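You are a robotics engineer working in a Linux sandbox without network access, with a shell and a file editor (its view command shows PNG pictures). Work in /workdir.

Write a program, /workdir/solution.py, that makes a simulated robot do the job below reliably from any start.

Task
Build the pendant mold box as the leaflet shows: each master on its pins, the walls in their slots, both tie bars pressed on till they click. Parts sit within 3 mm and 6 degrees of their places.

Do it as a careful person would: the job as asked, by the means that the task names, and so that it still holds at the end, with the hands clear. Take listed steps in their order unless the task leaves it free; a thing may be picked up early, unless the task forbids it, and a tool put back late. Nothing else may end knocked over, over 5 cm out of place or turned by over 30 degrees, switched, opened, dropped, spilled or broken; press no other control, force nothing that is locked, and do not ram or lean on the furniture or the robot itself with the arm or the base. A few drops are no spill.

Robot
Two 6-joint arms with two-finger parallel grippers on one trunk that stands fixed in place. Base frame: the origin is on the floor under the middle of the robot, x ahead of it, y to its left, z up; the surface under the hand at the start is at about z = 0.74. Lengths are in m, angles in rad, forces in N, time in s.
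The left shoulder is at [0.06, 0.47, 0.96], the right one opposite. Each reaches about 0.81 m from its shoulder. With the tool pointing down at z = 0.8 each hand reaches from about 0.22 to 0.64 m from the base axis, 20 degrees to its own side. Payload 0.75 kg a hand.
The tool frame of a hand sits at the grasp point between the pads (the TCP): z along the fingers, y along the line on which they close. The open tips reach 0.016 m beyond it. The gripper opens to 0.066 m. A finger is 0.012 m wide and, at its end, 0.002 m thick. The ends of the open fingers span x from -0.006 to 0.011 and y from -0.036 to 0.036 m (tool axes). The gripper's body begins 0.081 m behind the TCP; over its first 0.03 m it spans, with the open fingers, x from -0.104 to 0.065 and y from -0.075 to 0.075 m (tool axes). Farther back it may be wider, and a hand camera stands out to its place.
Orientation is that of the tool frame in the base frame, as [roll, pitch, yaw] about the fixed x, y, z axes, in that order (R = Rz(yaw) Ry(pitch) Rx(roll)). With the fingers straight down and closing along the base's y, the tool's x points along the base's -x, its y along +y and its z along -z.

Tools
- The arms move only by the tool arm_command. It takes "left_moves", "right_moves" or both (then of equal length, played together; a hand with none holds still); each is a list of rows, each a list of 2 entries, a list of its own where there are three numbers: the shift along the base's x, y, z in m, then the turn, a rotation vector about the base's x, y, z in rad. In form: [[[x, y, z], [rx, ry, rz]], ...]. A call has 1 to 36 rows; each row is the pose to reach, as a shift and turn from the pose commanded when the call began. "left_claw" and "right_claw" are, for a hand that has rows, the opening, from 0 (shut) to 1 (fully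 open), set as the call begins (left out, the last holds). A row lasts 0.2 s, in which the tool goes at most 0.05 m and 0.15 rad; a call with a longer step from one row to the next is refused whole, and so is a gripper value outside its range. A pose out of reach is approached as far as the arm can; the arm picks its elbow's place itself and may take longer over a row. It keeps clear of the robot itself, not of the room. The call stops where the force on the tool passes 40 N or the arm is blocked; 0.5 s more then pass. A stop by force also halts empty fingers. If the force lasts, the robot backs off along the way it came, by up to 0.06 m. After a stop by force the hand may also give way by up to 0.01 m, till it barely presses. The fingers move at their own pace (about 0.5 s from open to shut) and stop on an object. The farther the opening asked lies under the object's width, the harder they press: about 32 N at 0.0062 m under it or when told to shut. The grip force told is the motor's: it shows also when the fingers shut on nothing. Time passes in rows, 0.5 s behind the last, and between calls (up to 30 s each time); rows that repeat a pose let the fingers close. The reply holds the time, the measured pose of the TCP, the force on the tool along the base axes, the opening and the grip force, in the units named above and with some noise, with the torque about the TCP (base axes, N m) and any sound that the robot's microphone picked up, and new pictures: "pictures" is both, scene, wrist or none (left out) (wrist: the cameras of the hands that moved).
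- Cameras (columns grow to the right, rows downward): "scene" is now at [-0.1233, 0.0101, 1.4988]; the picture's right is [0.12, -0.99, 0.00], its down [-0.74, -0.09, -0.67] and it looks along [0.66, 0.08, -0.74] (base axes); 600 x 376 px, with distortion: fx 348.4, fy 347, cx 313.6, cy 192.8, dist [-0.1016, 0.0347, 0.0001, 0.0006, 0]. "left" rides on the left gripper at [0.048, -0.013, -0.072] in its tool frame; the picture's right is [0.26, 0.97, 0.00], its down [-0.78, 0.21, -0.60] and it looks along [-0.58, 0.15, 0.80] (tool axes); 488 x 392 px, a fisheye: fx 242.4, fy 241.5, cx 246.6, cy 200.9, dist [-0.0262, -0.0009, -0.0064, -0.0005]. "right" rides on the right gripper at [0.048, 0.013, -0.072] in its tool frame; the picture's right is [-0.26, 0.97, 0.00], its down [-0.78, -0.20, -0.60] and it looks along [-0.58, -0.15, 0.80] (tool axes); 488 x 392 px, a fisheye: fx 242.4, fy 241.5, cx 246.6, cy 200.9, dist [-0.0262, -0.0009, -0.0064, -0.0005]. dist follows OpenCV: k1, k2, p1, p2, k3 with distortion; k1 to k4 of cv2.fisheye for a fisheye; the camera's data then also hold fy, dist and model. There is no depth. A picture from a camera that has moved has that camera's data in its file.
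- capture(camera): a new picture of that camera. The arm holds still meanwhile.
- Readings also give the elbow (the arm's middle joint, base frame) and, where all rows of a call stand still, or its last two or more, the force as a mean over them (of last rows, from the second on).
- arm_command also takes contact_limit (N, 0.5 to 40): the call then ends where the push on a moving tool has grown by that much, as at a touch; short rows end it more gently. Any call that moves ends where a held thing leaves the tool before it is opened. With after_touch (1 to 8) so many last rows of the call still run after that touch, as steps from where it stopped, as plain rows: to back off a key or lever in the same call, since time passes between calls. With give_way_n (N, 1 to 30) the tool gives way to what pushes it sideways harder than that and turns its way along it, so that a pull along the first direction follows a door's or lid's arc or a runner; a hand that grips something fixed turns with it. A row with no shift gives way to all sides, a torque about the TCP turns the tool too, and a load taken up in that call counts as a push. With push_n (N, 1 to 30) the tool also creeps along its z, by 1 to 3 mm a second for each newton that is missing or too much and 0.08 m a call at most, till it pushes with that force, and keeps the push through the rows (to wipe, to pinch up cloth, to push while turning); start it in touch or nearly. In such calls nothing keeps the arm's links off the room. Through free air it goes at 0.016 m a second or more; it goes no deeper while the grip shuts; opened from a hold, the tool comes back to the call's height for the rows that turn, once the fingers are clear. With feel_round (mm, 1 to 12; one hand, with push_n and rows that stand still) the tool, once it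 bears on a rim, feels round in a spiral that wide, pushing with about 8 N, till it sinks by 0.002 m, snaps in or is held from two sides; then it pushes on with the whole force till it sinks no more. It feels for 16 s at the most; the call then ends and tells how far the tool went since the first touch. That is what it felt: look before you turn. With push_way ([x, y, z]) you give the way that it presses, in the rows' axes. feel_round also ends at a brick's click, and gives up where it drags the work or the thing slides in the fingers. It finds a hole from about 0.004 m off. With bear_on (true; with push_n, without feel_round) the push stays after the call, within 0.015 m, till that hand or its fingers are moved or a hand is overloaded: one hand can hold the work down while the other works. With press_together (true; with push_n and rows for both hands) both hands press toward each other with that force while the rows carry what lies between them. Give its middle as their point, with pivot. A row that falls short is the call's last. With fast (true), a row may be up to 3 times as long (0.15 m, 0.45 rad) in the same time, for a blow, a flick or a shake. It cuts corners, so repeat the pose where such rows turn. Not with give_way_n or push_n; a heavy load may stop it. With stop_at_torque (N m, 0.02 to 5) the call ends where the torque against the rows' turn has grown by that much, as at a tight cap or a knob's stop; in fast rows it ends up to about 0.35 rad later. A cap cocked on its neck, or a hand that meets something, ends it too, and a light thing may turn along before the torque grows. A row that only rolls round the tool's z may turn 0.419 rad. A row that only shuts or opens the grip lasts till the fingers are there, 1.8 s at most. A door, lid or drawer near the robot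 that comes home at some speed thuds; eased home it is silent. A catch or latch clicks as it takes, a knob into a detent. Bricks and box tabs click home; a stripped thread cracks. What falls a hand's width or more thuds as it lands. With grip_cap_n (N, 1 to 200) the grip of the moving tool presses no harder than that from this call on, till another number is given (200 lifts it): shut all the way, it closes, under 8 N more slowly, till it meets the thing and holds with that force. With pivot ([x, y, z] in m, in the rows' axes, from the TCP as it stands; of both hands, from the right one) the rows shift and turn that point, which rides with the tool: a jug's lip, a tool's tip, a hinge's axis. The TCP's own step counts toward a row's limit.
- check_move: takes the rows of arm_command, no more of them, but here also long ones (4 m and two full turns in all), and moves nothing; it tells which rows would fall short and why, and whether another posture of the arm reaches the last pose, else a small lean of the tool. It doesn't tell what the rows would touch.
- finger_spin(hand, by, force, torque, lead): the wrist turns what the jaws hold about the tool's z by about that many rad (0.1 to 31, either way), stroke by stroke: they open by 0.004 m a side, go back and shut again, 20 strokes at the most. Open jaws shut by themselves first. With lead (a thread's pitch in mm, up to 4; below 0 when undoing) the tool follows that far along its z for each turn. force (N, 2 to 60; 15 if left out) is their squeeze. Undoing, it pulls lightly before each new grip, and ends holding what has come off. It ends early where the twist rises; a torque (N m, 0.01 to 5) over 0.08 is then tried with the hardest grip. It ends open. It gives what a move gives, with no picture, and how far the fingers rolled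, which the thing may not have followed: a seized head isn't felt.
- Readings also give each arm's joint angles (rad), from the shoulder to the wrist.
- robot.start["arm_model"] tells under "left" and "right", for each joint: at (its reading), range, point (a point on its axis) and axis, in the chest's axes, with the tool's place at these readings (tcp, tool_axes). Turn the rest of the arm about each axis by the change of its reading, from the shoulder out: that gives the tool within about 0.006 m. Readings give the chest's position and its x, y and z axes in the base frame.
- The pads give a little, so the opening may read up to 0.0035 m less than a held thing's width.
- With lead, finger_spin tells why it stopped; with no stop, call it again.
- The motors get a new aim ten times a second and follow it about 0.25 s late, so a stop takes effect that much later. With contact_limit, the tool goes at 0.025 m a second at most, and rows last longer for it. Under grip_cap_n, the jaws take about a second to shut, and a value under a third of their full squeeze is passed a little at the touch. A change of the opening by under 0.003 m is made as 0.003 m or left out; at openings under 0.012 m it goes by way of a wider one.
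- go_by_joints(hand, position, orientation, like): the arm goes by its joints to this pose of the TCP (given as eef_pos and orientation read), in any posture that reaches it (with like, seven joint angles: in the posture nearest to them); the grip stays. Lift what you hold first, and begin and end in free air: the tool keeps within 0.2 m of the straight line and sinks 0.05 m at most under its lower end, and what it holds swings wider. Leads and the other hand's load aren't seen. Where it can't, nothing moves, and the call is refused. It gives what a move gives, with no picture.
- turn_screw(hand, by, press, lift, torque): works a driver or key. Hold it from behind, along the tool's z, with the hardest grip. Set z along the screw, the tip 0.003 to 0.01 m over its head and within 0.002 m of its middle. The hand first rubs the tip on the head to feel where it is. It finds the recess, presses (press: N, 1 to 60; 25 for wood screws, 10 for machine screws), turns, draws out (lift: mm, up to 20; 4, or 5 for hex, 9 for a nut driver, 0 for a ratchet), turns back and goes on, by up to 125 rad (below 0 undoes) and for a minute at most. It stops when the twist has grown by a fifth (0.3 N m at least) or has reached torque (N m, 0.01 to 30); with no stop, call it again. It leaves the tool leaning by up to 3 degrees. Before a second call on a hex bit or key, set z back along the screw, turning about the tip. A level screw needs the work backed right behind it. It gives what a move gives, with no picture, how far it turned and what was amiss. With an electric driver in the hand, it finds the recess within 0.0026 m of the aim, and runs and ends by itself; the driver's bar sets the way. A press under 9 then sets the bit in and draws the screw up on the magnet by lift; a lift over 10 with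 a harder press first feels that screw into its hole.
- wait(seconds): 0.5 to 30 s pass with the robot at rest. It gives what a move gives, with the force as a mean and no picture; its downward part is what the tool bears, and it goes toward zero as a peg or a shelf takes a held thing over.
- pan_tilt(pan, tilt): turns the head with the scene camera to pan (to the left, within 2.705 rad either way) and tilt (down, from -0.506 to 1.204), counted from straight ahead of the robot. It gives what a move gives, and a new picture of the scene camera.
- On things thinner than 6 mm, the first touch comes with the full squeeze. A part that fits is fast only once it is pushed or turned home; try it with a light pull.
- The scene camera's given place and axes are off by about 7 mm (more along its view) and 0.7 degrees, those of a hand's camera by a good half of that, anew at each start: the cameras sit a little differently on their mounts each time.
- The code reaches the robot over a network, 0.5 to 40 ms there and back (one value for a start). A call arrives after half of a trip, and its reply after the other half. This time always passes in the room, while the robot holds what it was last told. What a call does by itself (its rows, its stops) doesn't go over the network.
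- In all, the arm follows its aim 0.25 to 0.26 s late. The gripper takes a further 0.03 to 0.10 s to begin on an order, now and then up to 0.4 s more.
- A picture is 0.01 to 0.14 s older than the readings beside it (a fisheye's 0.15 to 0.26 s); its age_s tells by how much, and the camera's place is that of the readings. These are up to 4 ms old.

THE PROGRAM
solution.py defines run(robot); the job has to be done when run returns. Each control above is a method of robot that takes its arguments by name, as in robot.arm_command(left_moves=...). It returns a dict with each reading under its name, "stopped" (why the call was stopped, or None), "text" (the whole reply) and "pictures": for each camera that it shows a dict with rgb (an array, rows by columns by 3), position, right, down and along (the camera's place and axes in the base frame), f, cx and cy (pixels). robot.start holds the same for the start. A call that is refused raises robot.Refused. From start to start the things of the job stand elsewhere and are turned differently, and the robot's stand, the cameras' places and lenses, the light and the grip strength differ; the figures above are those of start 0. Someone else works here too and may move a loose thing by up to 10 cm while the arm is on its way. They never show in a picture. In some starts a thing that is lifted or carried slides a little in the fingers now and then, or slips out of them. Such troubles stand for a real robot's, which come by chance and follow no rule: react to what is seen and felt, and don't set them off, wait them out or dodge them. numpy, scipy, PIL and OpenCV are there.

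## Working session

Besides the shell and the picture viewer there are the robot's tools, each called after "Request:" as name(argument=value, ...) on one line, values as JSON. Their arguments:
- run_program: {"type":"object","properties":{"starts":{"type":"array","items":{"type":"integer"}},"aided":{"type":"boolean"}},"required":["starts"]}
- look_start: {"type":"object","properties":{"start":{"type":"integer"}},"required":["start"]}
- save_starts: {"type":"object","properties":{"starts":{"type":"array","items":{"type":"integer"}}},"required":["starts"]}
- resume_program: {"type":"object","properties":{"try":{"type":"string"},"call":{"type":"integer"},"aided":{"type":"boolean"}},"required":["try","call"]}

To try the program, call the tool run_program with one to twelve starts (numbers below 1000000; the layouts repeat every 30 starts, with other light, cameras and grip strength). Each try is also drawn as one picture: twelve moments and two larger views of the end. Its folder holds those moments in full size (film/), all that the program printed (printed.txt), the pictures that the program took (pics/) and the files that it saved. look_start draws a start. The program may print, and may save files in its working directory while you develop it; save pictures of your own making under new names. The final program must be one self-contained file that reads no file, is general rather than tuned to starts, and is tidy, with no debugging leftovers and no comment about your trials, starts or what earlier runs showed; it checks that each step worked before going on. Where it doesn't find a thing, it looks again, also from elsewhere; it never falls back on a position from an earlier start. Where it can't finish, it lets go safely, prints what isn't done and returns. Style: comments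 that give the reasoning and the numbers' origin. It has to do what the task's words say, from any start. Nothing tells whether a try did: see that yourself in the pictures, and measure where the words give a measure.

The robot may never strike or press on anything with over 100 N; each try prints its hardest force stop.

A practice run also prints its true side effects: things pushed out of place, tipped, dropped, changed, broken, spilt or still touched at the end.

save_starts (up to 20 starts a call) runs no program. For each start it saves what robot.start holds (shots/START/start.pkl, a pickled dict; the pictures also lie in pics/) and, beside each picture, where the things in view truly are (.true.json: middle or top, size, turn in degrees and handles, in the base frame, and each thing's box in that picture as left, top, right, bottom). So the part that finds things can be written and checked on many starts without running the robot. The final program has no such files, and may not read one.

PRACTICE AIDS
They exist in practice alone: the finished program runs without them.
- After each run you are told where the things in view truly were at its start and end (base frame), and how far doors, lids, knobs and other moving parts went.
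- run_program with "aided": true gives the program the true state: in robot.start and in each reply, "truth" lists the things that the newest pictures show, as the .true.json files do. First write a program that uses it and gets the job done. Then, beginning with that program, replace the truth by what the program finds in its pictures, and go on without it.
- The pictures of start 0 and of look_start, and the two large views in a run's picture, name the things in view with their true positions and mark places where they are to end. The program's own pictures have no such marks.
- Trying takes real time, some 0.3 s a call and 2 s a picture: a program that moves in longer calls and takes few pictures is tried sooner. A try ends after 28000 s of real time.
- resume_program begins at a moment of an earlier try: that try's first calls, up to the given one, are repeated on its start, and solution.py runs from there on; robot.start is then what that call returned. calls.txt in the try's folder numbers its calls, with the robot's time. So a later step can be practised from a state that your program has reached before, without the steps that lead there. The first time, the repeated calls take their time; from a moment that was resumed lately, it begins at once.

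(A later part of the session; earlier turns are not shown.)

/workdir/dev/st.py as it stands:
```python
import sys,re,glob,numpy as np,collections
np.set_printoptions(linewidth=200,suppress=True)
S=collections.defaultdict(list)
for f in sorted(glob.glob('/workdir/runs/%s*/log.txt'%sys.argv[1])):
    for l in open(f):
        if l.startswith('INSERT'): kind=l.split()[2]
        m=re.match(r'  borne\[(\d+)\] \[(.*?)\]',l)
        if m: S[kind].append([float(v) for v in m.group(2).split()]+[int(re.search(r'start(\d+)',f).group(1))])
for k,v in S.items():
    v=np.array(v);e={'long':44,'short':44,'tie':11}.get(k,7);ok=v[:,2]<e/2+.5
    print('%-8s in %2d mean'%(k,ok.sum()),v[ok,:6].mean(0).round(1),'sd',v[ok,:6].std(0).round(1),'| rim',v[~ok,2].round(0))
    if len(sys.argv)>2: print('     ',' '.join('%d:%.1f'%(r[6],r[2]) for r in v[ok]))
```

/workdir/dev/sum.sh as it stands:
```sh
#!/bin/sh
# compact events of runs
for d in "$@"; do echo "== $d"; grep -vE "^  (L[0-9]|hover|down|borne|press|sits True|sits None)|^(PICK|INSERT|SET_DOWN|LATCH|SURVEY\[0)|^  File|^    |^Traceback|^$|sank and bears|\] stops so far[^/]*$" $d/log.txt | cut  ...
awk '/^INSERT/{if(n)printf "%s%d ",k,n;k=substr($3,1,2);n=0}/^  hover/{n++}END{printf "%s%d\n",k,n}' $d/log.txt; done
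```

```bash
cd /workdir && W=130 dev/sum.sh runs/021_*; python3 dev/st.py 021
```

```text
== runs/021_start100
DRAG[31] left base at [ 0.467 -0.06 ] merit 0.6 lean 18 width 20
   [422] heard: snap | -
   [479] heard: snap | -
fl1 he1 di1 te1 lo1 lo2 sh1 sh1 ti1 ti1
== runs/021_start101
DRAG[31] left base at [0.411 0.018] merit 1.2 lean 0 width 20
   [385] heard: snap | -
  sits False tie b sh0.86 m7 d[ 1.  -0.4  1.9  0.3  1.5 -0. ]
   [443] heard: snap | -
fl1 he1 di1 te1 lo3 lo3 sh1 sh1 ti1 ti1
== runs/021_start102
  sits False tie b sh0.86 m4 d[0.7 0.  0.9 0.2 1.7 0.2]
   [350] heard: snap | -
   [408] heard: snap | -
fl1 he1 di1 te1 lo1 lo1 sh2 sh1 ti1 ti1
== runs/021_start103
DRAG[30] left base at [0.525 0.098] merit 1.1 lean 0 width 20
   [351] heard: snap | -
   [408] heard: snap | -
fl1 he1 di1 te1 lo1 lo1 sh1 sh1 ti1 ti1
== runs/021_start104
DRAG[13] left base at [0.518 0.11 ] merit 1.5 lean 0 width 20
   [294] heard: snap | -
   [348] heard: snap | -
fl1 he1 di1 te1 lo1 lo1 sh1 sh1 ti2 ti1
== runs/021_start105
DRAG[13] left base at [0.519 0.091] merit 1.1 lean 0 width 20
TROUBLE[100] the disc master was not where it was expected
SURVEY[101] ['disc master']
   [358] heard: snap | -
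   [415] heard: snap | -
L31[100] LOST disc  sh0.05 m3 d[-2.  -2;fl1 he1 di1 te3 lo1 lo1 sh1 sh2 ti1 ti1
== runs/021_start106
   [78] stopped in row 1 (left hand): the held thing left the tool; the commanded pose is now the measured one | S
TROUBLE[78] the left arm was stopped on its way
SURVEY[82] ['heart master']
TROUBLE[111] the heart master was not found
SURVEY[111] ['heart master']
TROUBLE[141] the heart master was not found
SURVEY[141] ['heart master']
TROUBLE[171] the heart master was not found
SURVEY[171] ['heart master']
TROUBLE[201] the heart master was not found
SURVEY[201] ['heart master']
TROUBLE[231] the heart master was not found
SURVEY[231] ['heart master']
TROUBLE[261] the heart master was not found
SURVEY[261] ['heart master']
TROUBLE[291] the heart master was not found
SURVEY[291] ['heart master']
TROUBLE[321] the heart master was not found
SURVEY[321] ['heart master']
TROUBLE[351] the heart master was not found
SURVEY[351] ['heart master']
TROUBLE[381] the heart master was not found
Not done: the heart master is not in its place; the disc master is not in its place; the teardrop master is not in its place; the 
fl1 he0
== runs/021_start107
DRAG[13] left base at [0.508 0.018] merit -0.2 lean 9 width 20
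TROUBLE[138] the teardrop master was not where it was expected
SURVEY[139] ['teardrop master']
  sits False tie b sh0.90 m10 d[ 0.1  0.6  2.3  1.9  0.4 -0.2]
   [339] heard: snap | -
   [410] heard: snap | -
L39[138] LOST teard sh0.14 m5 d[-0.2 -1.;fl1 he1 di1 te1 lo1 lo1 sh1 sh1 ti1 ti1
== runs/021_start108
TROUBLE[260] the rack was not where it was expected
SURVEY[261] ['rack']
   [335] heard: snap | -
TROUBLE[344] the tie bar has been moved
   [403] heard: snap | -
L2[6] LOST rack sh0.93 m37 d[-0.   0;L3[8] LOST base sh0.96 m30 d[ 8.4 10;L72[260] LOST rack sh0.49 m1 d[-0.8  0.;L95[344] LOST tie b sh0.06 m7 d[-3.3  ;fl1 he1 di1 te1 lo1 lo1 sh1 sh2 ti1 ti1
== runs/021_start25
DRAG[15] left base at [ 0.431 -0.045] merit -0.5 lean 0 width 20
   [341] heard: snap | -
TROUBLE[366] the tie bar was not where it was expected
SURVEY[367] ['tie bar']
   [401] heard: snap | -
L76[290] LOST rack sh0.45 m4 d[ 0.4  0.;L77[293] LOST rack sh0.48 m7 d[0.4 0.5 ;L78[303] LOST rack sh0.41 m8 d[0.1 0.7 ;L96[366] LOST tie b sh0.22 m40 d[-0.4 ;L104[389] LOST rack sh0.47 m5 d[ 0.   0.;fl1 he1 di1 te1 lo1 lo1 sh2 sh1 ti1 ti1
== runs/021_start27
DRAG[17] left base at [0.428 0.053] merit 1.6 lean 0 width 20
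   [377] heard: snap | -
   [389] heard: thud / stopped in row 12 (left hand): the held thing left the tool; the commanded pose is now the measured one | S
TROUBLE[389] the left arm was stopped on its way
   [427] heard: snap | -
fl1 he1 di1 te1 lo1 lo1 sh1 sh5 ti1 ti1
== runs/021_start41
DRAG[17] left base at [0.409 0.017] merit 1.2 lean 0 width 20
   [324] heard: snap | -
   [382] heard: snap | -
fl1 he1 di1 te2 lo1 lo1 sh1 sh1 ti1 ti1
flower   in 12 mean [ 0.7  0.1 -1.1  0.1 -0.1 -0.1] sd [0.4 0.9 0.4 0.1 0.2 0.1] | rim []
heart    in 11 mean [ 0.9  0.2 -1.3 -0.  -0.2  0.1] sd [0.7 0.9 0.5 0.2 0.2 0.1] | rim []
disc     in 11 mean [ 0.4  0.2 -1.4  0.1 -0.1 -0.1] sd [0.8 0.7 0.3 0.2 0.2 0.1] | rim []
teardrop in 11 mean [ 1.3 -0.4 -1.3 -0.1 -0.4  0.1] sd [1.2 0.7 0.5 0.2 0.5 0.1] | rim [6. 5. 5.]
long     in 22 mean [ 0.5 -0.3 -0.5 -0.2 -0.1 -0. ] sd [0.6 0.8 1.5 0.4 0.2 0.1] | rim [46. 41. 41.]
short    in 22 mean [ 0.7 -0.2 -0.4 -0.1 -0.2 -0.1] sd [0.7 0.5 1.5 0.2 0.1 0.1] | rim [42. 43. 42. 42. 42. 43.]
tie      in 22 mean [ 0.4 -0.1  1.2  0.  -0.2 -0.1] sd [0.6 0.6 1.  0.2 0.1 0.1] | rim [10.]
```

```bash
cd /workdir && ls && wc -l src/*.py && cat build.sh && cat src/0_head.py src/1_models.py src/1b_parts.py
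```

```text
build.sh
dev
lay.py
pics
runs
shots
sol.py
solution.py
src
start0
v
  120 src/0_head.py
  124 src/1_models.py
  156 src/1b_parts.py
  262 src/2_vision.py
  221 src/3_arm.py
  240 src/4_map.py
  331 src/5_plan.py
  386 src/6_job.py
 1840 total
#!/bin/sh
cd /workdir; cat src/[0-9]*.py > sol.py; cat sol.py "$@" > solution.py
"""Builds the pendant mold box: four masters, two long walls, two short walls, two tie bars.

The arms' readings are off by millimetres and degrees while the fits leave half a
millimetre, so every part is set by sight: a hand camera sees the held part and the
base in one picture, edge models give both poses, and the arm closes the difference.
Lengths are in metres, angles in radians; a pose is a 4 x 4 matrix.
"""
import copy
import itertools
import re

import cv2
import numpy as np
from scipy import fft
from scipy.ndimage import gaussian_filter1d
from scipy.spatial import ConvexHull
from scipy.spatial.transform import Rotation

MM = 1e-3
DEG = np.pi / 180
TABLE = 0.74
HANDS = ("left", "right")


class Trouble(Exception):
    """A step did not work out; the caller looks again and retries."""


# ---------------------------------------------------------------- poses

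def pose(rot=None, pos=(0, 0, 0)):
    T = np.eye(4)
    if rot is not None:
        T[:3, :3] = rot
    T[:3, 3] = pos
    return T


def shift(x=0.0, y=0.0, z=0.0):
    return pose(pos=(x, y, z))


def turn(axis, angle):
    """Rotation about the x, y or z axis (0, 1, 2)."""
    T = np.eye(4)
    i, j = (axis + 1) % 3, (axis + 2) % 3
    T[i, i] = T[j, j] = np.cos(angle)
    T[j, i] = np.sin(angle)
    T[i, j] = -T[j, i]
    return T


def flat(x, y, z, yaw):
    return shift(x, y, z) @ turn(2, yaw)


def inv(T):
    return pose(T[:3, :3].T, -T[:3, :3].T @ T[:3, 3])


def apply(T, points):
    return np.asarray(points) @ T[:3, :3].T + T[:3, 3]


def from_vector(v):
    return pose(Rotation.from_rotvec(v[3:]).as_matrix(), v[:3])


def to_vector(T):
    return np.r_[T[:3, 3], Rotation.from_matrix(T[:3, :3]).as_rotvec()]


def change(A, B):
    """Shift and turn from pose A to pose B, along the outer frame's axes."""
    return np.r_[B[:3, 3] - A[:3, 3], to_vector(B @ inv(A))[3:]]


def nudged(T, v):
    return pose(from_vector(v)[:3, :3] @ T[:3, :3], T[:3, 3] + v[:3])


def yaw_of(T):
    return np.arctan2(T[1, 0], T[0, 0])


def wrap(angle):
    return (angle + np.pi) % (2 * np.pi) - np.pi


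def norm(v):
    return np.linalg.norm(v, axis=-1)


def unit(v):
    return v / (norm(v)[..., None] + 1e-12)


def spread(mm, deg):
    """Information matrix of a pose known to so many mm and degrees along each axis."""
    sigma = np.r_[np.broadcast_to(mm, 3) * MM, np.broadcast_to(deg, 3) * DEG]
    return np.diag(sigma ** -2.0)


def grid(*axes):
    return np.stack(np.meshgrid(*axes, indexing="ij"), -1).reshape(-1, len(axes))


def span(half, step):
    n = int(round(half / step))
    return np.arange(-n, n + 1) * step


DOWN = turn(1, np.pi)  # fingers straight down, closing along y


def hand_pose(x, y, z, heading, pitch=0.0, roll=0.0):
    """Fingers down; the hand camera looks toward the heading, and a negative pitch swings the fingers that way."""
    return flat(x, y, z, heading) @ DOWN @ turn(1, pitch) @ turn(0, roll)


# ---------------------------------------------------------------- shapes

UP = np.array([0.0, 0.0, 1.0])
ANY, DARK, LINE = range(3)  # kinds of edge: any change of colour, darker inside, a drawn line


class Edges:
    """Points on a model's edges, each with its direction, outward direction, kind and weight.

    A point shows only from the side that its face looks to.
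    """

    def __init__(self, point, along, out, face=UP, kind=ANY, weight=1.0):
        self.point = np.asarray(point, float)
        self.along, self.out, self.face = (np.broadcast_to(v, self.point.shape) for v in (along, out, face))
        self.kind, self.weight = (np.broadcast_to(v, len(self.point)) for v in (kind, weight))

    def fields(self):
        return self.point, self.along, self.out, self.face, self.kind, self.weight

    def __len__(self):
        return len(self.point)

    def __getitem__(self, which):
        return Edges(*(v[which] for v in self.fields()))

    def moved(self, T):
        turned = (v @ T[:3, :3].T for v in (self.along, self.out, self.face))
        return Edges(apply(T, self.point), *turned, self.kind, self.weight)


def join(edges):
    return Edges(*(np.concatenate(v) for v in zip(*(e.fields() for e in edges))))


def segment(a, b, out, face=UP, kind=ANY, weight=1.0, step=1.5 * MM, skip=1.0 * MM):
    """A straight edge, without its very ends."""
    a, b = np.asarray(a, float), np.asarray(b, float)
    length = norm(b - a)
    t = np.linspace(skip, length - skip, max(2, int(length / step)))
    return Edges(a + t[:, None] * unit(b - a), unit(b - a), out, face, kind, weight)


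def contour(outline, z, kind=ANY, weight=1.0, step=1.2 * MM, foot=False):
    """A closed level curve (counter-clockwise), without its corners; a foot shows only from outside."""
    ring = np.vstack([outline, outline[:1]])
    arc = np.r_[0, np.cumsum(norm(np.diff(ring, axis=0)))]
    t = np.linspace(0, arc[-1], max(12, int(arc[-1] / step)), endpoint=False)

    def at(s):
        return np.stack([np.interp(s % arc[-1], arc, ring[:, k]) for k in (0, 1)] + [np.full(len(s), z)], 1)

    ahead, behind = unit(at(t + 0.7 * MM) - at(t)), unit(at(t) - at(t - 0.7 * MM))
    along = unit(ahead + behind)
    out = np.cross(along, UP)
    return Edges(at(t), along, out, out if foot else UP, kind, weight)[(ahead * behind).sum(1) > 0.85]


def circle(x, y, radius, n=48):
    t = np.linspace(0, 2 * np.pi, n, endpoint=False)
    return np.c_[x + radius * np.cos(t), y + radius * np.sin(t)]


def rectangle(half_x, half_y):
    return np.array([[-1, -1], [1, -1], [1, 1], [-1, 1]]) * [half_x, half_y]


def grown(outline, by, pixel=0.05 * MM):
    """The outline moved outward by so much."""
    half = int((np.abs(outline).max() + 3 * MM) / pixel)
    image = np.ones((2 * half, 2 * half), np.uint8)
    cv2.fillPoly(image, [np.round((outline / pixel + half) * 16).astype(np.int32)], 0, shift=4)
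    near = cv2.distanceTransform(image, cv2.DIST_L2, cv2.DIST_MASK_PRECISE) <= by / pixel
    ring = cv2.findContours(near.astype(np.uint8), cv2.RETR_EXTERNAL, cv2.CHAIN_APPROX_NONE)[0][0][::-1, 0]
    return (gaussian_filter1d(ring.astype(float), 4, axis=0, mode="wrap")[::4] - half) * pixel


class Solid:
    """The convex hull of some points."""

    def __init__(self, points):
        self.points = np.asarray(points, float)
        self.planes = np.unique(ConvexHull(self.points).equations.round(6), axis=0)

    def distance(self, X):
        """Signed distance of points from the surface (too small off the corners)."""
        return (X @ self.planes[:, :3].T + self.planes[:, 3]).max(-1)

    def hides(self, eye, X, margin):
        """Which of the points lie behind the solid, grown by margin."""
        outside = self.planes[:, :3] @ eye + self.planes[:, 3] - margin
        closing = (eye - X) @ self.planes[:, :3].T
        t = outside / np.where(np.abs(closing) < 1e-9, 1e-9, closing)
        enter, leave = np.where(closing >= 0, t, 0).max(1), np.where(closing < 0, t, 1).min(1)
        return enter < np.minimum(leave, 1)


def prism(outline, bottom, top):
    outline = cv2.approxPolyDP(cv2.convexHull(np.float32(outline)), 0.3 * MM, True)[:, 0]
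    return Solid(np.vstack([np.c_[outline, np.full(len(outline), z)] for z in (bottom, top)]))


def heart_outline():
    """The usual heart curve, 38 mm wide, tip toward -y."""
    t = np.linspace(2 * np.pi, 0, 120, endpoint=False)
    y = 13 * np.cos(t) - 5 * np.cos(2 * t) - 2 * np.cos(3 * t) - np.cos(4 * t)
    return np.c_[16 * np.sin(t) ** 3, y - (y.max() + y.min()) / 2] * 38 / 32 * MM


def flower_outline(hub=10.0, petal=7.9):
    """Six round petals, two of them on the x axis."""
    t = np.linspace(0, 2 * np.pi, 120, endpoint=False)
    a = (t + np.pi / 6) % (np.pi / 3) - np.pi / 6
    r = hub * np.cos(a) + np.sqrt(petal ** 2 - (hub * np.sin(a)) ** 2)
    return np.c_[r * np.cos(t), r * np.sin(t)] * MM


def teardrop_outline(radius=14.5, length=40.0):
    """A circle and its tangents to the tip, which points toward +y."""
    a = np.arccos(radius / (length - radius))
    t = np.linspace(np.pi / 2 + a, 2.5 * np.pi - a, 60)
    return np.vstack([np.c_[radius * np.cos(t), radius * np.sin(t) + radius - length / 2], [0, length / 2]]) * MM


# ---------------------------------------------------------------- the things of the job
# Outer sizes are the parts' own; the finer measures come from close pictures. Each model has its
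# origin under its middle; the base has it on top of its plate.

PLATE = 16 * MM
POST_TOP, PEG_TOP, PIN_TOP = 44.3 * MM, 56 * MM, 7 * MM
CORNERS = ((1, 1), (-1, 1), (-1, -1), (1, -1))


class Model:
    """What a kind of thing looks like: edges to fit, convex solids, hue (degrees) and like-looking turns.

    Its origin rests at the height `rest`; the finder goes by its edges that lie `level` above that.
    """

    def __init__(self, name, outline, height, edges, hue=None, turns=1, rest=TABLE, level=None, solids=None):
        self.name, self.outline, self.height, self.edges, self.hue = name, outline, height, edges, hue
        self.turns = np.arange(turns) * 2 * np.pi / turns
        self.rest, self.level = rest, height if level is None else level
        self.solids = solids or [prism(outline, 0, height)]
        self.radius = norm(outline).max()


def pierced(name, outline, height, holes, bore, hue, turns):
    """A flat part with two holes, which are its clearest marks."""
    edges = [contour(outline, height), contour(outline, 0, weight=0.3, foot=True)]
    edges += [contour(circle(x * MM, y * MM, bore / 2), height, DARK, 1.5, 0.8 * MM) for x, y in holes]
    model = Model(name, outline, height, join(edges), hue, turns)
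    model.holes = np.array(holes) * MM
    return model


def uprights(half_x, half_y, bottom, top, weight):
    """The four upright edges of a box; each shows if one of its faces does."""
    return join([segment((sx * half_x, sy * half_y, bottom), (sx * half_x, sy * half_y, top), unit(np.array(
        [sx, sy, 0.0])), face, weight=weight, step=3 * MM) for sx, sy in CORNERS for face in ((sx, 0, 0), (0, sy, 0))])


def wall(name, length):
    """Its short ends have more points for their length: they alone tell where it is lengthwise."""
    x, y, height = length / 2, 2.5 * MM, 45 * MM
    edges = [uprights(x, y, 0, height, 1.0)]
    for s in (1, -1):
        edges += [segment((-x, s * y, height), (x, s * y, height), (0, s, 0), step=3 * MM),
                  segment((-x, s * y, 0), (x, s * y, 0), (0, s, 0), (0, s, 0), weight=0.5, step=4 * MM),
                  segment((s * x, -y, height), (s * x, y, height), (s, 0, 0), weight=1.5, step=0.6 * MM),
                  segment((s * x, -y, 0), (s * x, y, 0), -UP, (s, 0, 0), weight=1.5, step=0.6 * MM)]
    return Model(name, rectangle(x, y), height, join(edges), 203, 2)


def close_up(model):
    """The edges to go by in the hand. So near, the bevels of long edges pass for distance: ends and holes count most."""
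    point, along, out, face, kind, weight = model.edges.fields()
    if model in MASTERS:
        return model.edges
    telling = (np.abs(along[:, 1]) > 0.9) | (kind == DARK)
    return Edges(point, along, out, face, kind, weight * np.where(telling, 1, 0.2))


def leaflet_model(half=0.21, back=0.145, height=0.265, depth=0.193):
    """A board that leans back on a prop; its origin is the middle of its foot."""
    corners = np.array([(-half, 0, 0), (half, 0, 0), (half, back, height), (-half, back, height)])
    face = unit(np.array([0, -height, back]))
    edges = [segment(a, b, np.cross(unit(b - a), face), face, step=8 * MM)
             for a, b in zip(corners, np.roll(corners, -1, 0))]
    wedge = Solid(np.vstack([corners, corners[:2] + (0, depth, 0)]))
    return Model("leaflet", rectangle(half, depth / 2) + (0, depth / 2), height, join(edges), level=0, solids=[wedge])


HEART = pierced("heart master", heart_outline(), 11 * MM, [(-8, 7.1), (8, 7.1)], 4 * MM, 350, 1)
FLOWER = pierced("flower master", flower_outline(), 11 * MM, [(-11, 0), (11, 0)], 4 * MM, 50, 2)
TEARDROP = pierced("teardrop master", teardrop_outline(), 11 * MM, [(0, 8.1), (0, -11)], 4 * MM, 278, 1)
DISC = pierced("disc master", circle(0, 0, 17 * MM), 11 * MM, [(0, -7), (0, 7)], 4 * MM, 143, 2)
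BAR = pierced("tie bar", rectangle(68 * MM, 11 * MM), 14 * MM, [(-58, 0), (58, 0)], 8 * MM, 30, 2)
LONG_WALL, SHORT_WALL = wall("long wall", 142 * MM), wall("short wall", 102 * MM)
MASTERS, WALLS = (FLOWER, HEART, DISC, TEARDROP), (LONG_WALL, SHORT_WALL)
LEAFLET = leaflet_model()
RACK_SEATS = [(model, shift(0, y * MM, 8 * MM)) for model, y in zip(WALLS * 2, (-75, -25, 25, 75))]
RAILS = [contour(rectangle(40 * MM, 3.9 * MM) + (0, seat[1, 3] + s * 7.25 * MM), 19 * MM, weight=0.6, step=3 * MM)
         for _, seat in RACK_SEATS for s in (1, -1)]
RACK = Model("rack", rectangle(40 * MM, 95 * MM), 19 * MM, join(RAILS), level=53 * MM)
# The robot's own platform overhangs the table's near edge.
PLATFORM_EDGE, PLATFORM_UNDERSIDE, PLATFORM_TOP = 0.175, 0.773, 0.833
PLATFORM = (prism(rectangle(0.3, 0.6), TABLE, PLATFORM_TOP), shift(x=PLATFORM_EDGE - 0.3))

# The places on the base, in the leaflet's order.
PLACES = [(model, flat(x * MM, y * MM, z * MM, yaw * DEG)) for model, x, y, z, yaw in (
    (FLOWER, 33, 24, 0, 0), (HEART, -33, 23, 0, 0), (DISC, 33, -24, 0, 0), (TEARDROP, -33, -23, 0, 0),
    (LONG_WALL, 0, 55, 0, 0), (LONG_WALL, 0, -55, 0, 0), (SHORT_WALL, 75, 0, 0, 90), (SHORT_WALL, -75, 0, 0, 90),
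    (BAR, 78, 0, 45, 90), (BAR, -78, 0, 45, 90))]
POSTS = [shift(sx * 75 * MM, sy * 55 * MM) for sx, sy in CORNERS]


def base_model():
    """A dark plate with the masters' outlines drawn on it, and four slotted posts with a peg each."""
    edges = [contour(grown(model.outline, 1.3 * MM), 0, LINE).moved(place) for model, place in PLACES[:4]]
    edges.append(contour(rectangle(94.3 * MM, 74.3 * MM), 0, step=2.5 * MM))
    a, b = 9.45 * MM, 3.2 * MM  # a post's top and its slots, as the bevels make them look
    top = np.array([(a, a), (-a, a), (-a, b), (-b, b), (-b, -b), (-a, -b), (-a, -a), (-b, -a), (-b, -b), (b, -b),
                    (b, -a), (a, -a)])
    solids = [prism(rectangle(95 * MM, 75 * MM), -PLATE, 0)]
    for post, (sx, sy) in zip(POSTS, CORNERS):
        edges.append(contour((top * (sx, sy))[::sx * sy], POST_TOP, weight=0.5).moved(post))
        edges.append(uprights(10 * MM, 10 * MM, 3 * MM, POST_TOP, 0.25).moved(post))
        solids.append(prism(rectangle(10 * MM, 10 * MM) + post[:2, 3], 0, POST_TOP))
        solids.append(prism(circle(sx * 78 * MM, sy * 58 * MM, 4 * MM, 8), POST_TOP, PEG_TOP))
    return Model("base", rectangle(95 * MM, 75 * MM), PEG_TOP, join(edges), rest=TABLE + PLATE, level=0,
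                 solids=solids)


BASE = base_model()


# ---------------------------------------------------------------- the hand

TIP = 16 * MM  # the fingertips lie so far beyond the TCP
PAD_X = 2 * MM  # the middle of the tips along the tool's x


def nominal_mount(hand):
    """The hand camera in the tool frame, as the data sheet has it."""
    s = 1 if hand == "left" else -1
    along, right = unit(np.array([-0.5763, s * 0.153, 0.8028])), np.array([s * 0.2568, 0.9664, 0])
    down = unit(np.cross(along, right))
    return pose(np.c_[np.cross(down, along), down, along], [0.048, -s * 0.013, -0.0723])


def finger_edges(gap):
    """Outline edges of the open fingers (mm, y outward from the tip), measured by stereo over their travel."""
    t = np.linspace(50, -50, 14) * DEG
    arc = np.c_[15.7 + 10.1 * np.cos(t), np.full(14, 26.5), -49.5 + 10.1 * np.sin(t)] * MM
    one = join([Edges(arc, np.c_[-np.sin(t), 0 * t, np.cos(t)], (0, 1, 0), kind=DARK)] + [
        segment(np.array(a) * MM, np.array(b) * MM, out, kind=DARK, step=2 * MM, skip=2 * MM) for a, b, out in (
            ((7, 0, 16.1), (-2.8, 0, 16.1), (0, -1, 0)), ((-4.5, 0.45, 11.3), (-24.7, 6.05, -44.6), (0, -1, 0)),
            ((7.5, 3.3, 13.5), (15.7, 20.8, -27.2), (1, 0, 0)))]).moved(shift(y=gap / 2))
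    return join([one, one.moved(MIRROR)])


def finger_solids():
    """Convex pieces of the finger on the +y side, when shut: blade, bump and carrier."""
    blade = [(7, 0, 16), (-3, 0, 16), (7, 2.3, 16), (-3, 2.3, 16), (18, 5, -38), (18, 25.4, -38),
             (-29, 7, -57), (-20, 26.5, -57), (18, 7, -57), (18, 26.5, -57)]
    bump = [(x, y, z) for x, z in circle(15.7, -49.5, 10.1, 12) for y in (5.5, 26.5)]
    carrier = [(x, y, z) for x in (-34, 18) for y in (6, 30) for z in (-57, -72)]
    return [Solid(np.array(points) * MM) for points in (blade, bump, carrier)]


FINGER = finger_solids()
MIRROR = np.diag([1.0, -1, 1, 1])


def fingers(T, gap):
    """Both fingers of a tool at T, as (solid, pose) pairs."""
    return [(solid, T @ side @ shift(y=gap / 2)) for side in (np.eye(4), MIRROR) for solid in FINGER]
```

```bash
cd /workdir && cat src/2_vision.py
```

```text
# ---------------------------------------------------------------- pictures and edge fitting

class Picture:
    """One picture with its lens; points are given in the camera's frame."""

    def __init__(self, data):
        self.rgb = np.ascontiguousarray(data["rgb"][..., :3])
        self.smooth = cv2.GaussianBlur(self.rgb.astype(np.float32), (0, 0), 0.6)
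        self.focal = np.array([data["f"], data.get("fy", data["f"])])
        self.centre = np.array([data["cx"], data["cy"]])
        self.dist = np.asarray(data["dist"], float)
        self.fisheye = data["model"] == "fisheye"
        u, _, v = np.linalg.svd(np.c_[data["right"], data["down"], data["along"]])
        self.pose = pose(u @ v, data["position"])
        self.blocked = np.zeros(self.rgb.shape[:2], np.uint8)
        if self.fisheye:  # the image circle ends about 60 degrees off the axis
            rows, cols = np.indices(self.blocked.shape)
            off = np.hypot(cols - self.centre[0], rows - self.centre[1]) / self.focal[0]
            self.blocked[off > 0.99] = 1
        self.blocked[:3] = self.blocked[-3:] = self.blocked[:, :3] = self.blocked[:, -3:] = 1
        self._tensor = None

    def project(self, X):
        k = self.dist
        if self.fisheye:
            r = np.hypot(X[..., 0], X[..., 1]) + 1e-12
            theta = np.minimum(np.arctan2(r, X[..., 2]), 1.4)
            t2 = theta * theta
            m = X[..., :2] * (theta * (1 + t2 * (k[0] + t2 * (k[1] + t2 * (k[2] + t2 * k[3])))) / r)[..., None]
        else:
            m = X[..., :2] / np.maximum(X[..., 2:], 1e-3)
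            r2 = np.minimum((m * m).sum(-1, keepdims=True), 2.0)
            m = m * (1 + r2 * (k[0] + r2 * (k[1] + r2 * k[4])))
        return m * self.focal + self.centre

    def free(self, uv):
        col = np.clip(np.round(uv[..., 0]), 0, self.blocked.shape[1] - 1).astype(int)
        row = np.clip(np.round(uv[..., 1]), 0, self.blocked.shape[0] - 1).astype(int)
        return self.blocked[row, col] == 0

    def tinted(self, hue):
        """A copy that shows only how much of this hue (degrees) there is."""
        other = copy.copy(self)
        tint = self.smooth @ np.float32(np.cos((hue - np.array([0, 120, 240])) * DEG))
        other.smooth, other._tensor = np.dstack([np.maximum(tint, 0)] * 2), None
        return other

    def tensor(self):
        """Colour structure tensor (xx, xy, yy), which gives the edge strength in any direction."""
        if self._tensor is None:
            soft = cv2.GaussianBlur(self.smooth, (0, 0), 0.8)
            gx, gy = (cv2.Sobel(soft, cv2.CV_32F, a, 1 - a) / 8 for a in (1, 0))
            self._tensor = np.dstack([(gx * gx).sum(2), (gx * gy).sum(2), (gy * gy).sum(2)])
        return self._tensor


def sample(image, uv):
    """Bilinear look-up at uv (rows x columns x 2)."""
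    return cv2.remap(image, uv.astype(np.float32), None, cv2.INTER_LINEAR, borderMode=cv2.BORDER_REPLICATE)


def hidden(X, screens, margin):
    """Which points (camera frame) lie behind one of the screens, given as (solid, pose) pairs."""
    result = np.zeros(len(X), bool)
    for solid, T in screens:
        back = inv(T)
        result |= solid.hides(back[:3, 3], apply(back, X), margin)
    return result


def visible_edges(picture, T, edges, solids, screens):
    """The edges of a model at T that neither its own solids (with poses in its frame) nor the screens hide."""
    X = apply(T, edges.point)
    keep = picture.free(picture.project(X)) & ((unit(X) * (edges.face @ T[:3, :3].T)).sum(1) < -0.04)
    edges, X = edges[keep], X[keep]
    return edges[~hidden(X, [(solid, T @ S) for solid, S in solids], -0.6 * MM) & ~hidden(X, screens, 1.2 * MM)]


def project_edges(picture, T, edges):
    """Places of the edge points in the picture, outward normals there, and pixels per metre along them."""
    X = apply(T, edges.point)
    uv = picture.project(X)
    along = unit(picture.project(X + 1e-4 * edges.along @ T[:3, :3].T) - uv)
    normal = np.c_[-along[:, 1], along[:, 0]]
    gain = ((picture.project(X + 1e-4 * edges.out @ T[:3, :3].T) - uv) * normal).sum(1) * 1e4
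    return uv, normal * np.where(gain < 0, -1, 1)[:, None], np.abs(gain)


def measure_edges(picture, uv, normal, gain, kind, reach):
    """Looks along each normal for its edge or drawn line; gives offsets in pixels and which were found."""
    # The filter for a drawn line (2 mm wide) follows its size in the picture.
    step = np.where(kind == LINE, np.clip(gain * 0.3 * MM, 0.45, 1.0), 0.5)
    half = int(reach / 0.45) + 7
    s = step[:, None] * np.arange(-half, half + 1)
    profile = sample(picture.smooth, uv[:, None] + normal[:, None] * s[..., None])
    slope = gaussian_filter1d(profile, 1.2, axis=1, order=1) * 2
    rise = slope.sum(2) / np.sqrt(3)
    vivid = gaussian_filter1d(profile.mean(2) + 0.5 * np.ptp(profile, axis=2), 1.3, axis=1)
    flanks = np.roll(vivid, 5, 1), np.roll(vivid, -5, 1)
    line = np.where(vivid > np.maximum(*flanks) + 3, vivid - (flanks[0] + flanks[1]) / 2, 0) / 2
    response = np.choose(kind[:, None], [norm(slope), rise, line])
    before, after = np.roll(response, 1, 1), np.roll(response, -1, 1)
    peak = (response >= before) & (response > after) & (response > 4.5) & (np.abs(s) <= reach)
    # A clear edge near the expected place beats a stronger one farther off.
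    merit = np.where(peak, np.sqrt(np.clip(response, 0, 60)) * np.exp(-(s / reach) ** 2), 0)
    at = np.arange(len(uv)), merit.argmax(1)
    fine = 0.5 * (before[at] - after[at]) / (before[at] - 2 * response[at] + after[at] - 1e-9)
    return s[at] + step * np.clip(fine, -1, 1), peak[at]


class Fit:
    """A fitted pose (camera from model), its information matrix, and the share of the edges that agree.

    `share` goes by the edges' weights, `plain` by their number.
    """

    def __init__(self, T, info=0.0, share=0.0, plain=0.0):
        self.T, self.info, self.share, self.plain = T, info, share, plain


def fit_edges(picture, T, visible, prior, reaches=(5, 3, 2, 1.5), prior_pose=None):
    """Robust Gauss-Newton fit of a pose; visible(T) gives the edges to use, prior is about prior_pose."""
    prior_pose = T if prior_pose is None else prior_pose
    for reach in reaches:
        edges = visible(T)
        if len(edges) < 8:
            return Fit(T)
        uv, normal, gain = project_edges(picture, T, edges)
        offset, found = measure_edges(picture, uv, normal, gain, edges.kind, reach)
        target = uv + normal * offset[:, None]
        scale = max(0.35, reach / 5)
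        # Bright faces swell by about a quarter pixel; that is solved for too, or it would pass for nearness.
        swell = np.array([1.0, -1.0, 0.0])[edges.kind]
        for _ in range(4):
            X = apply(T, edges.point)
            uv = picture.project(X)
            J = np.stack([((picture.project(X + 1e-5 * T[:3, k]) - uv) * normal).sum(1) * 1e5 for k in range(3)], 1)
            J = np.c_[J, np.cross(edges.point, J)]
            error = ((target - uv) * normal).sum(1)
            # Neighbouring points err together, so each counts as if it were good to 0.6 pixels only.
            weight = found * edges.weight / (1 + (error / scale) ** 2) / 0.6 ** 2
            pull = weight * swell / (weight @ swell ** 2 + 0.25 ** -2)
            weighted = J * weight[:, None] - np.outer(pull, (weight * swell) @ J)
            info = J.T @ weighted
            T = T @ from_vector(np.linalg.solve(
                info + prior, weighted.T @ error - prior @ to_vector(inv(prior_pose) @ T)))
    good = found & (np.abs(error) < np.maximum(0.8, 0.35 * MM * gain))  # bevels blur an edge by so much
    return Fit(T, info, np.average(good, weights=edges.weight), good.mean())


def search_edges(picture, T, edges, trials):
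    """Scores trial offsets (x, y, z, yaw in the model's frame) by the edge strength under the model."""
    scores = []
    for part in np.array_split(trials, len(trials) // 1500 + 1):
        c, s = np.cos(part[:, 3:]), np.sin(part[:, 3:])

        def placed(P):
            X = np.stack([c * P[:, 0] - s * P[:, 1], s * P[:, 0] + c * P[:, 1], P[:, 2] + 0 * c], -1)
            return picture.project(apply(T, X + part[:, None, :3]))

        uv = placed(edges.point)
        d = unit(placed(edges.point + 1e-4 * edges.along) - uv)
        t = sample(picture.tensor(), uv)
        across = t[..., 0] * d[..., 1] ** 2 - 2 * t[..., 1] * d[..., 0] * d[..., 1] + t[..., 2] * d[..., 0] ** 2
        strength = np.sqrt(np.maximum(across, 0)) - np.sqrt(np.maximum(t[..., 0] + t[..., 2] - across, 0))
        # Capped, so that many agreeing points count for more than a few strong ones.
        strength = np.where(picture.free(uv), np.clip(strength / 14, -0.3, 1), 0.2)
        scores.append(np.average(strength, axis=1, weights=edges.weight))
    return np.concatenate(scores)


def sweep(picture, T, edges, cover, count):
    """The best poses near T on a grid 1.5 pixels fine that takes in 2.5 standard deviations."""
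    edges = edges[::len(edges) // 130 + 1]
    eye, radius = inv(T)[:3, 3], norm(edges.point[:, :2]).max()
    distance = norm(eye - edges.point.mean(0))
    ray = unit(eye - edges.point.mean(0))
    step = 1.5 * distance / picture.focal[0]
    # A change of height is tried along the line of sight, where it only changes the size.
    mix = np.array([[1, 0, ray[0], 0], [0, 1, ray[1], 0], [0, 0, ray[2], 0], [0, 0, 0, 1]])
    back = np.linalg.pinv(mix) @ np.eye(6)[[0, 1, 2, 5]]
    halves = 2.5 * np.sqrt(np.diag(back @ cover @ back.T))
    steps = step * np.array([1, 1, distance / radius, 1 / radius])
    steps *= max(np.prod(2 * halves / steps + 1) / 20000, 1) ** 0.25
    trials = grid(*map(span, halves, steps))
    scores = search_edges(picture, T, edges, trials @ mix.T)
    for _ in range(count):
        best = trials[scores.argmax()]
        yield T @ flat(*mix @ best)
        scores[(np.abs(trials - best) / steps).max(1) < 1.5] = -1


def locate(picture, T, cover, edges, solids, screens, start=None, hue=None):
    """Fits a shape that is expected at T with this covariance; if it isn't right there, sweeps for it.

    A wide sweep goes by the shape's hue, as it would otherwise catch on the background.
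    """
    def visible(at):
        return visible_edges(picture, at, edges, solids, screens)

    prior = np.linalg.inv(cover)
    fit = fit_edges(picture, T if start is None else start, visible, prior, prior_pose=T)
    if fit.share < 0.88 and len(visible(T)) >= 8:
        wide = hue is not None
        for guess in sweep(picture.tinted(hue) if wide else picture, T, visible(T), cover, 6 if wide else 3):
            fit = max(fit, fit_edges(picture, guess, visible, prior, (3, 2, 1.5, 1.5), T), key=lambda f: f.share)
            if fit.share > 0.88 or fit.share < 0.45 and not wide:  # settled, or nothing like it
                break
    return fit


def model_error(picture, T, model):
    """Covariance of what even a good fit is off by, from shadows, glare and bevels: a part of a pixel."""
    distance = norm(T[:3, 3])
    pixel, ray = distance / picture.focal[0], T[:3, :3].T @ T[:3, 3] / distance
    cover = np.diag([0.1 * MM + 0.15 * pixel] * 3 + [0.1 * DEG + 0.4 * pixel / model.radius] * 3) ** 2
    cover[:3, :3] += np.outer(ray, ray) * (0.25 * distance * pixel / model.radius) ** 2
    return cover


def hue_fits(picture, T, model, screens):
    """Whether a part at T shows its hue. Glare turns level tops almost white, and then they can't tell."""
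    ring = contour(model.outline, 0, step=4 * MM).point * 0.8
    X = apply(T, ring + (0, 0, model.height - 3 * MM if model in WALLS else model.height))
    uv = picture.project(X[~hidden(X, screens, 2 * MM)])
    uv = uv[picture.free(uv)]
    if len(uv) < 5:
        return True
    hue, saturation, _ = cv2.cvtColor(sample(picture.smooth, uv[None]), cv2.COLOR_RGB2HSV)[0].T
    return np.mean((np.abs(wrap((hue - model.hue) * DEG)) < 40 * DEG) | (saturation < 0.22)) > 0.7


def likely_poses(picture, camera, edges, height, yaws, centre, half, count, pixel=2 * MM):
    """Where level edges at this height match best: rows of x, y, yaw, in a box round centre.

    The picture is laid flat at that height. An edge is written as its strength times
    exp(2i * direction), so that one correlation for each yaw scores every place.
    """
    xs, ys = (c + span(h, pixel) for c, h in zip(centre, half))
    X = apply(inv(camera), np.c_[grid(xs, ys), np.full(len(xs) * len(ys), height)]).reshape(len(xs), len(ys), 3)
    uv = picture.project(X)
    soft = cv2.GaussianBlur(sample(picture.smooth, uv), (0, 0), 0.8)
    gx, gy = np.gradient(soft, axis=(0, 1))
    field = ((gx + 1j * gy) ** 2).sum(2)
    strength = np.sqrt(np.abs(field)) + 1e-6
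    field = np.complex64(field / strength ** 2 * np.minimum(strength / 12, 1) * picture.free(uv))
    shape = [fft.next_fast_len(n + int(norm(edges.point[:, :2]).max() / pixel)) for n in field.shape]
    spectrum = fft.fft2(field, shape)
    best, best_yaw = np.zeros(field.shape, np.float32), np.zeros(field.shape)
    for yaw in yaws:
        turned = edges.moved(turn(2, yaw))
        template = np.zeros(shape, np.complex64)
        np.add.at(template, tuple(np.round(turned.point[:, :2] / pixel).astype(int).T),
                  (turned.along[:, 1] - 1j * turned.along[:, 0]) ** 2 / len(edges))
        score = fft.ifft2(spectrum * fft.fft2(template).conj()).real[:len(xs), :len(ys)]
        best_yaw[score > best] = yaw
        best = np.maximum(best, score)
    i, j = np.nonzero((best == cv2.dilate(best, np.ones((11, 11)))) & (best > 0.25))
    order = np.argsort(-best[i, j])[:count]
    return np.c_[xs[i], ys[j], best_yaw[i, j]][order]
```

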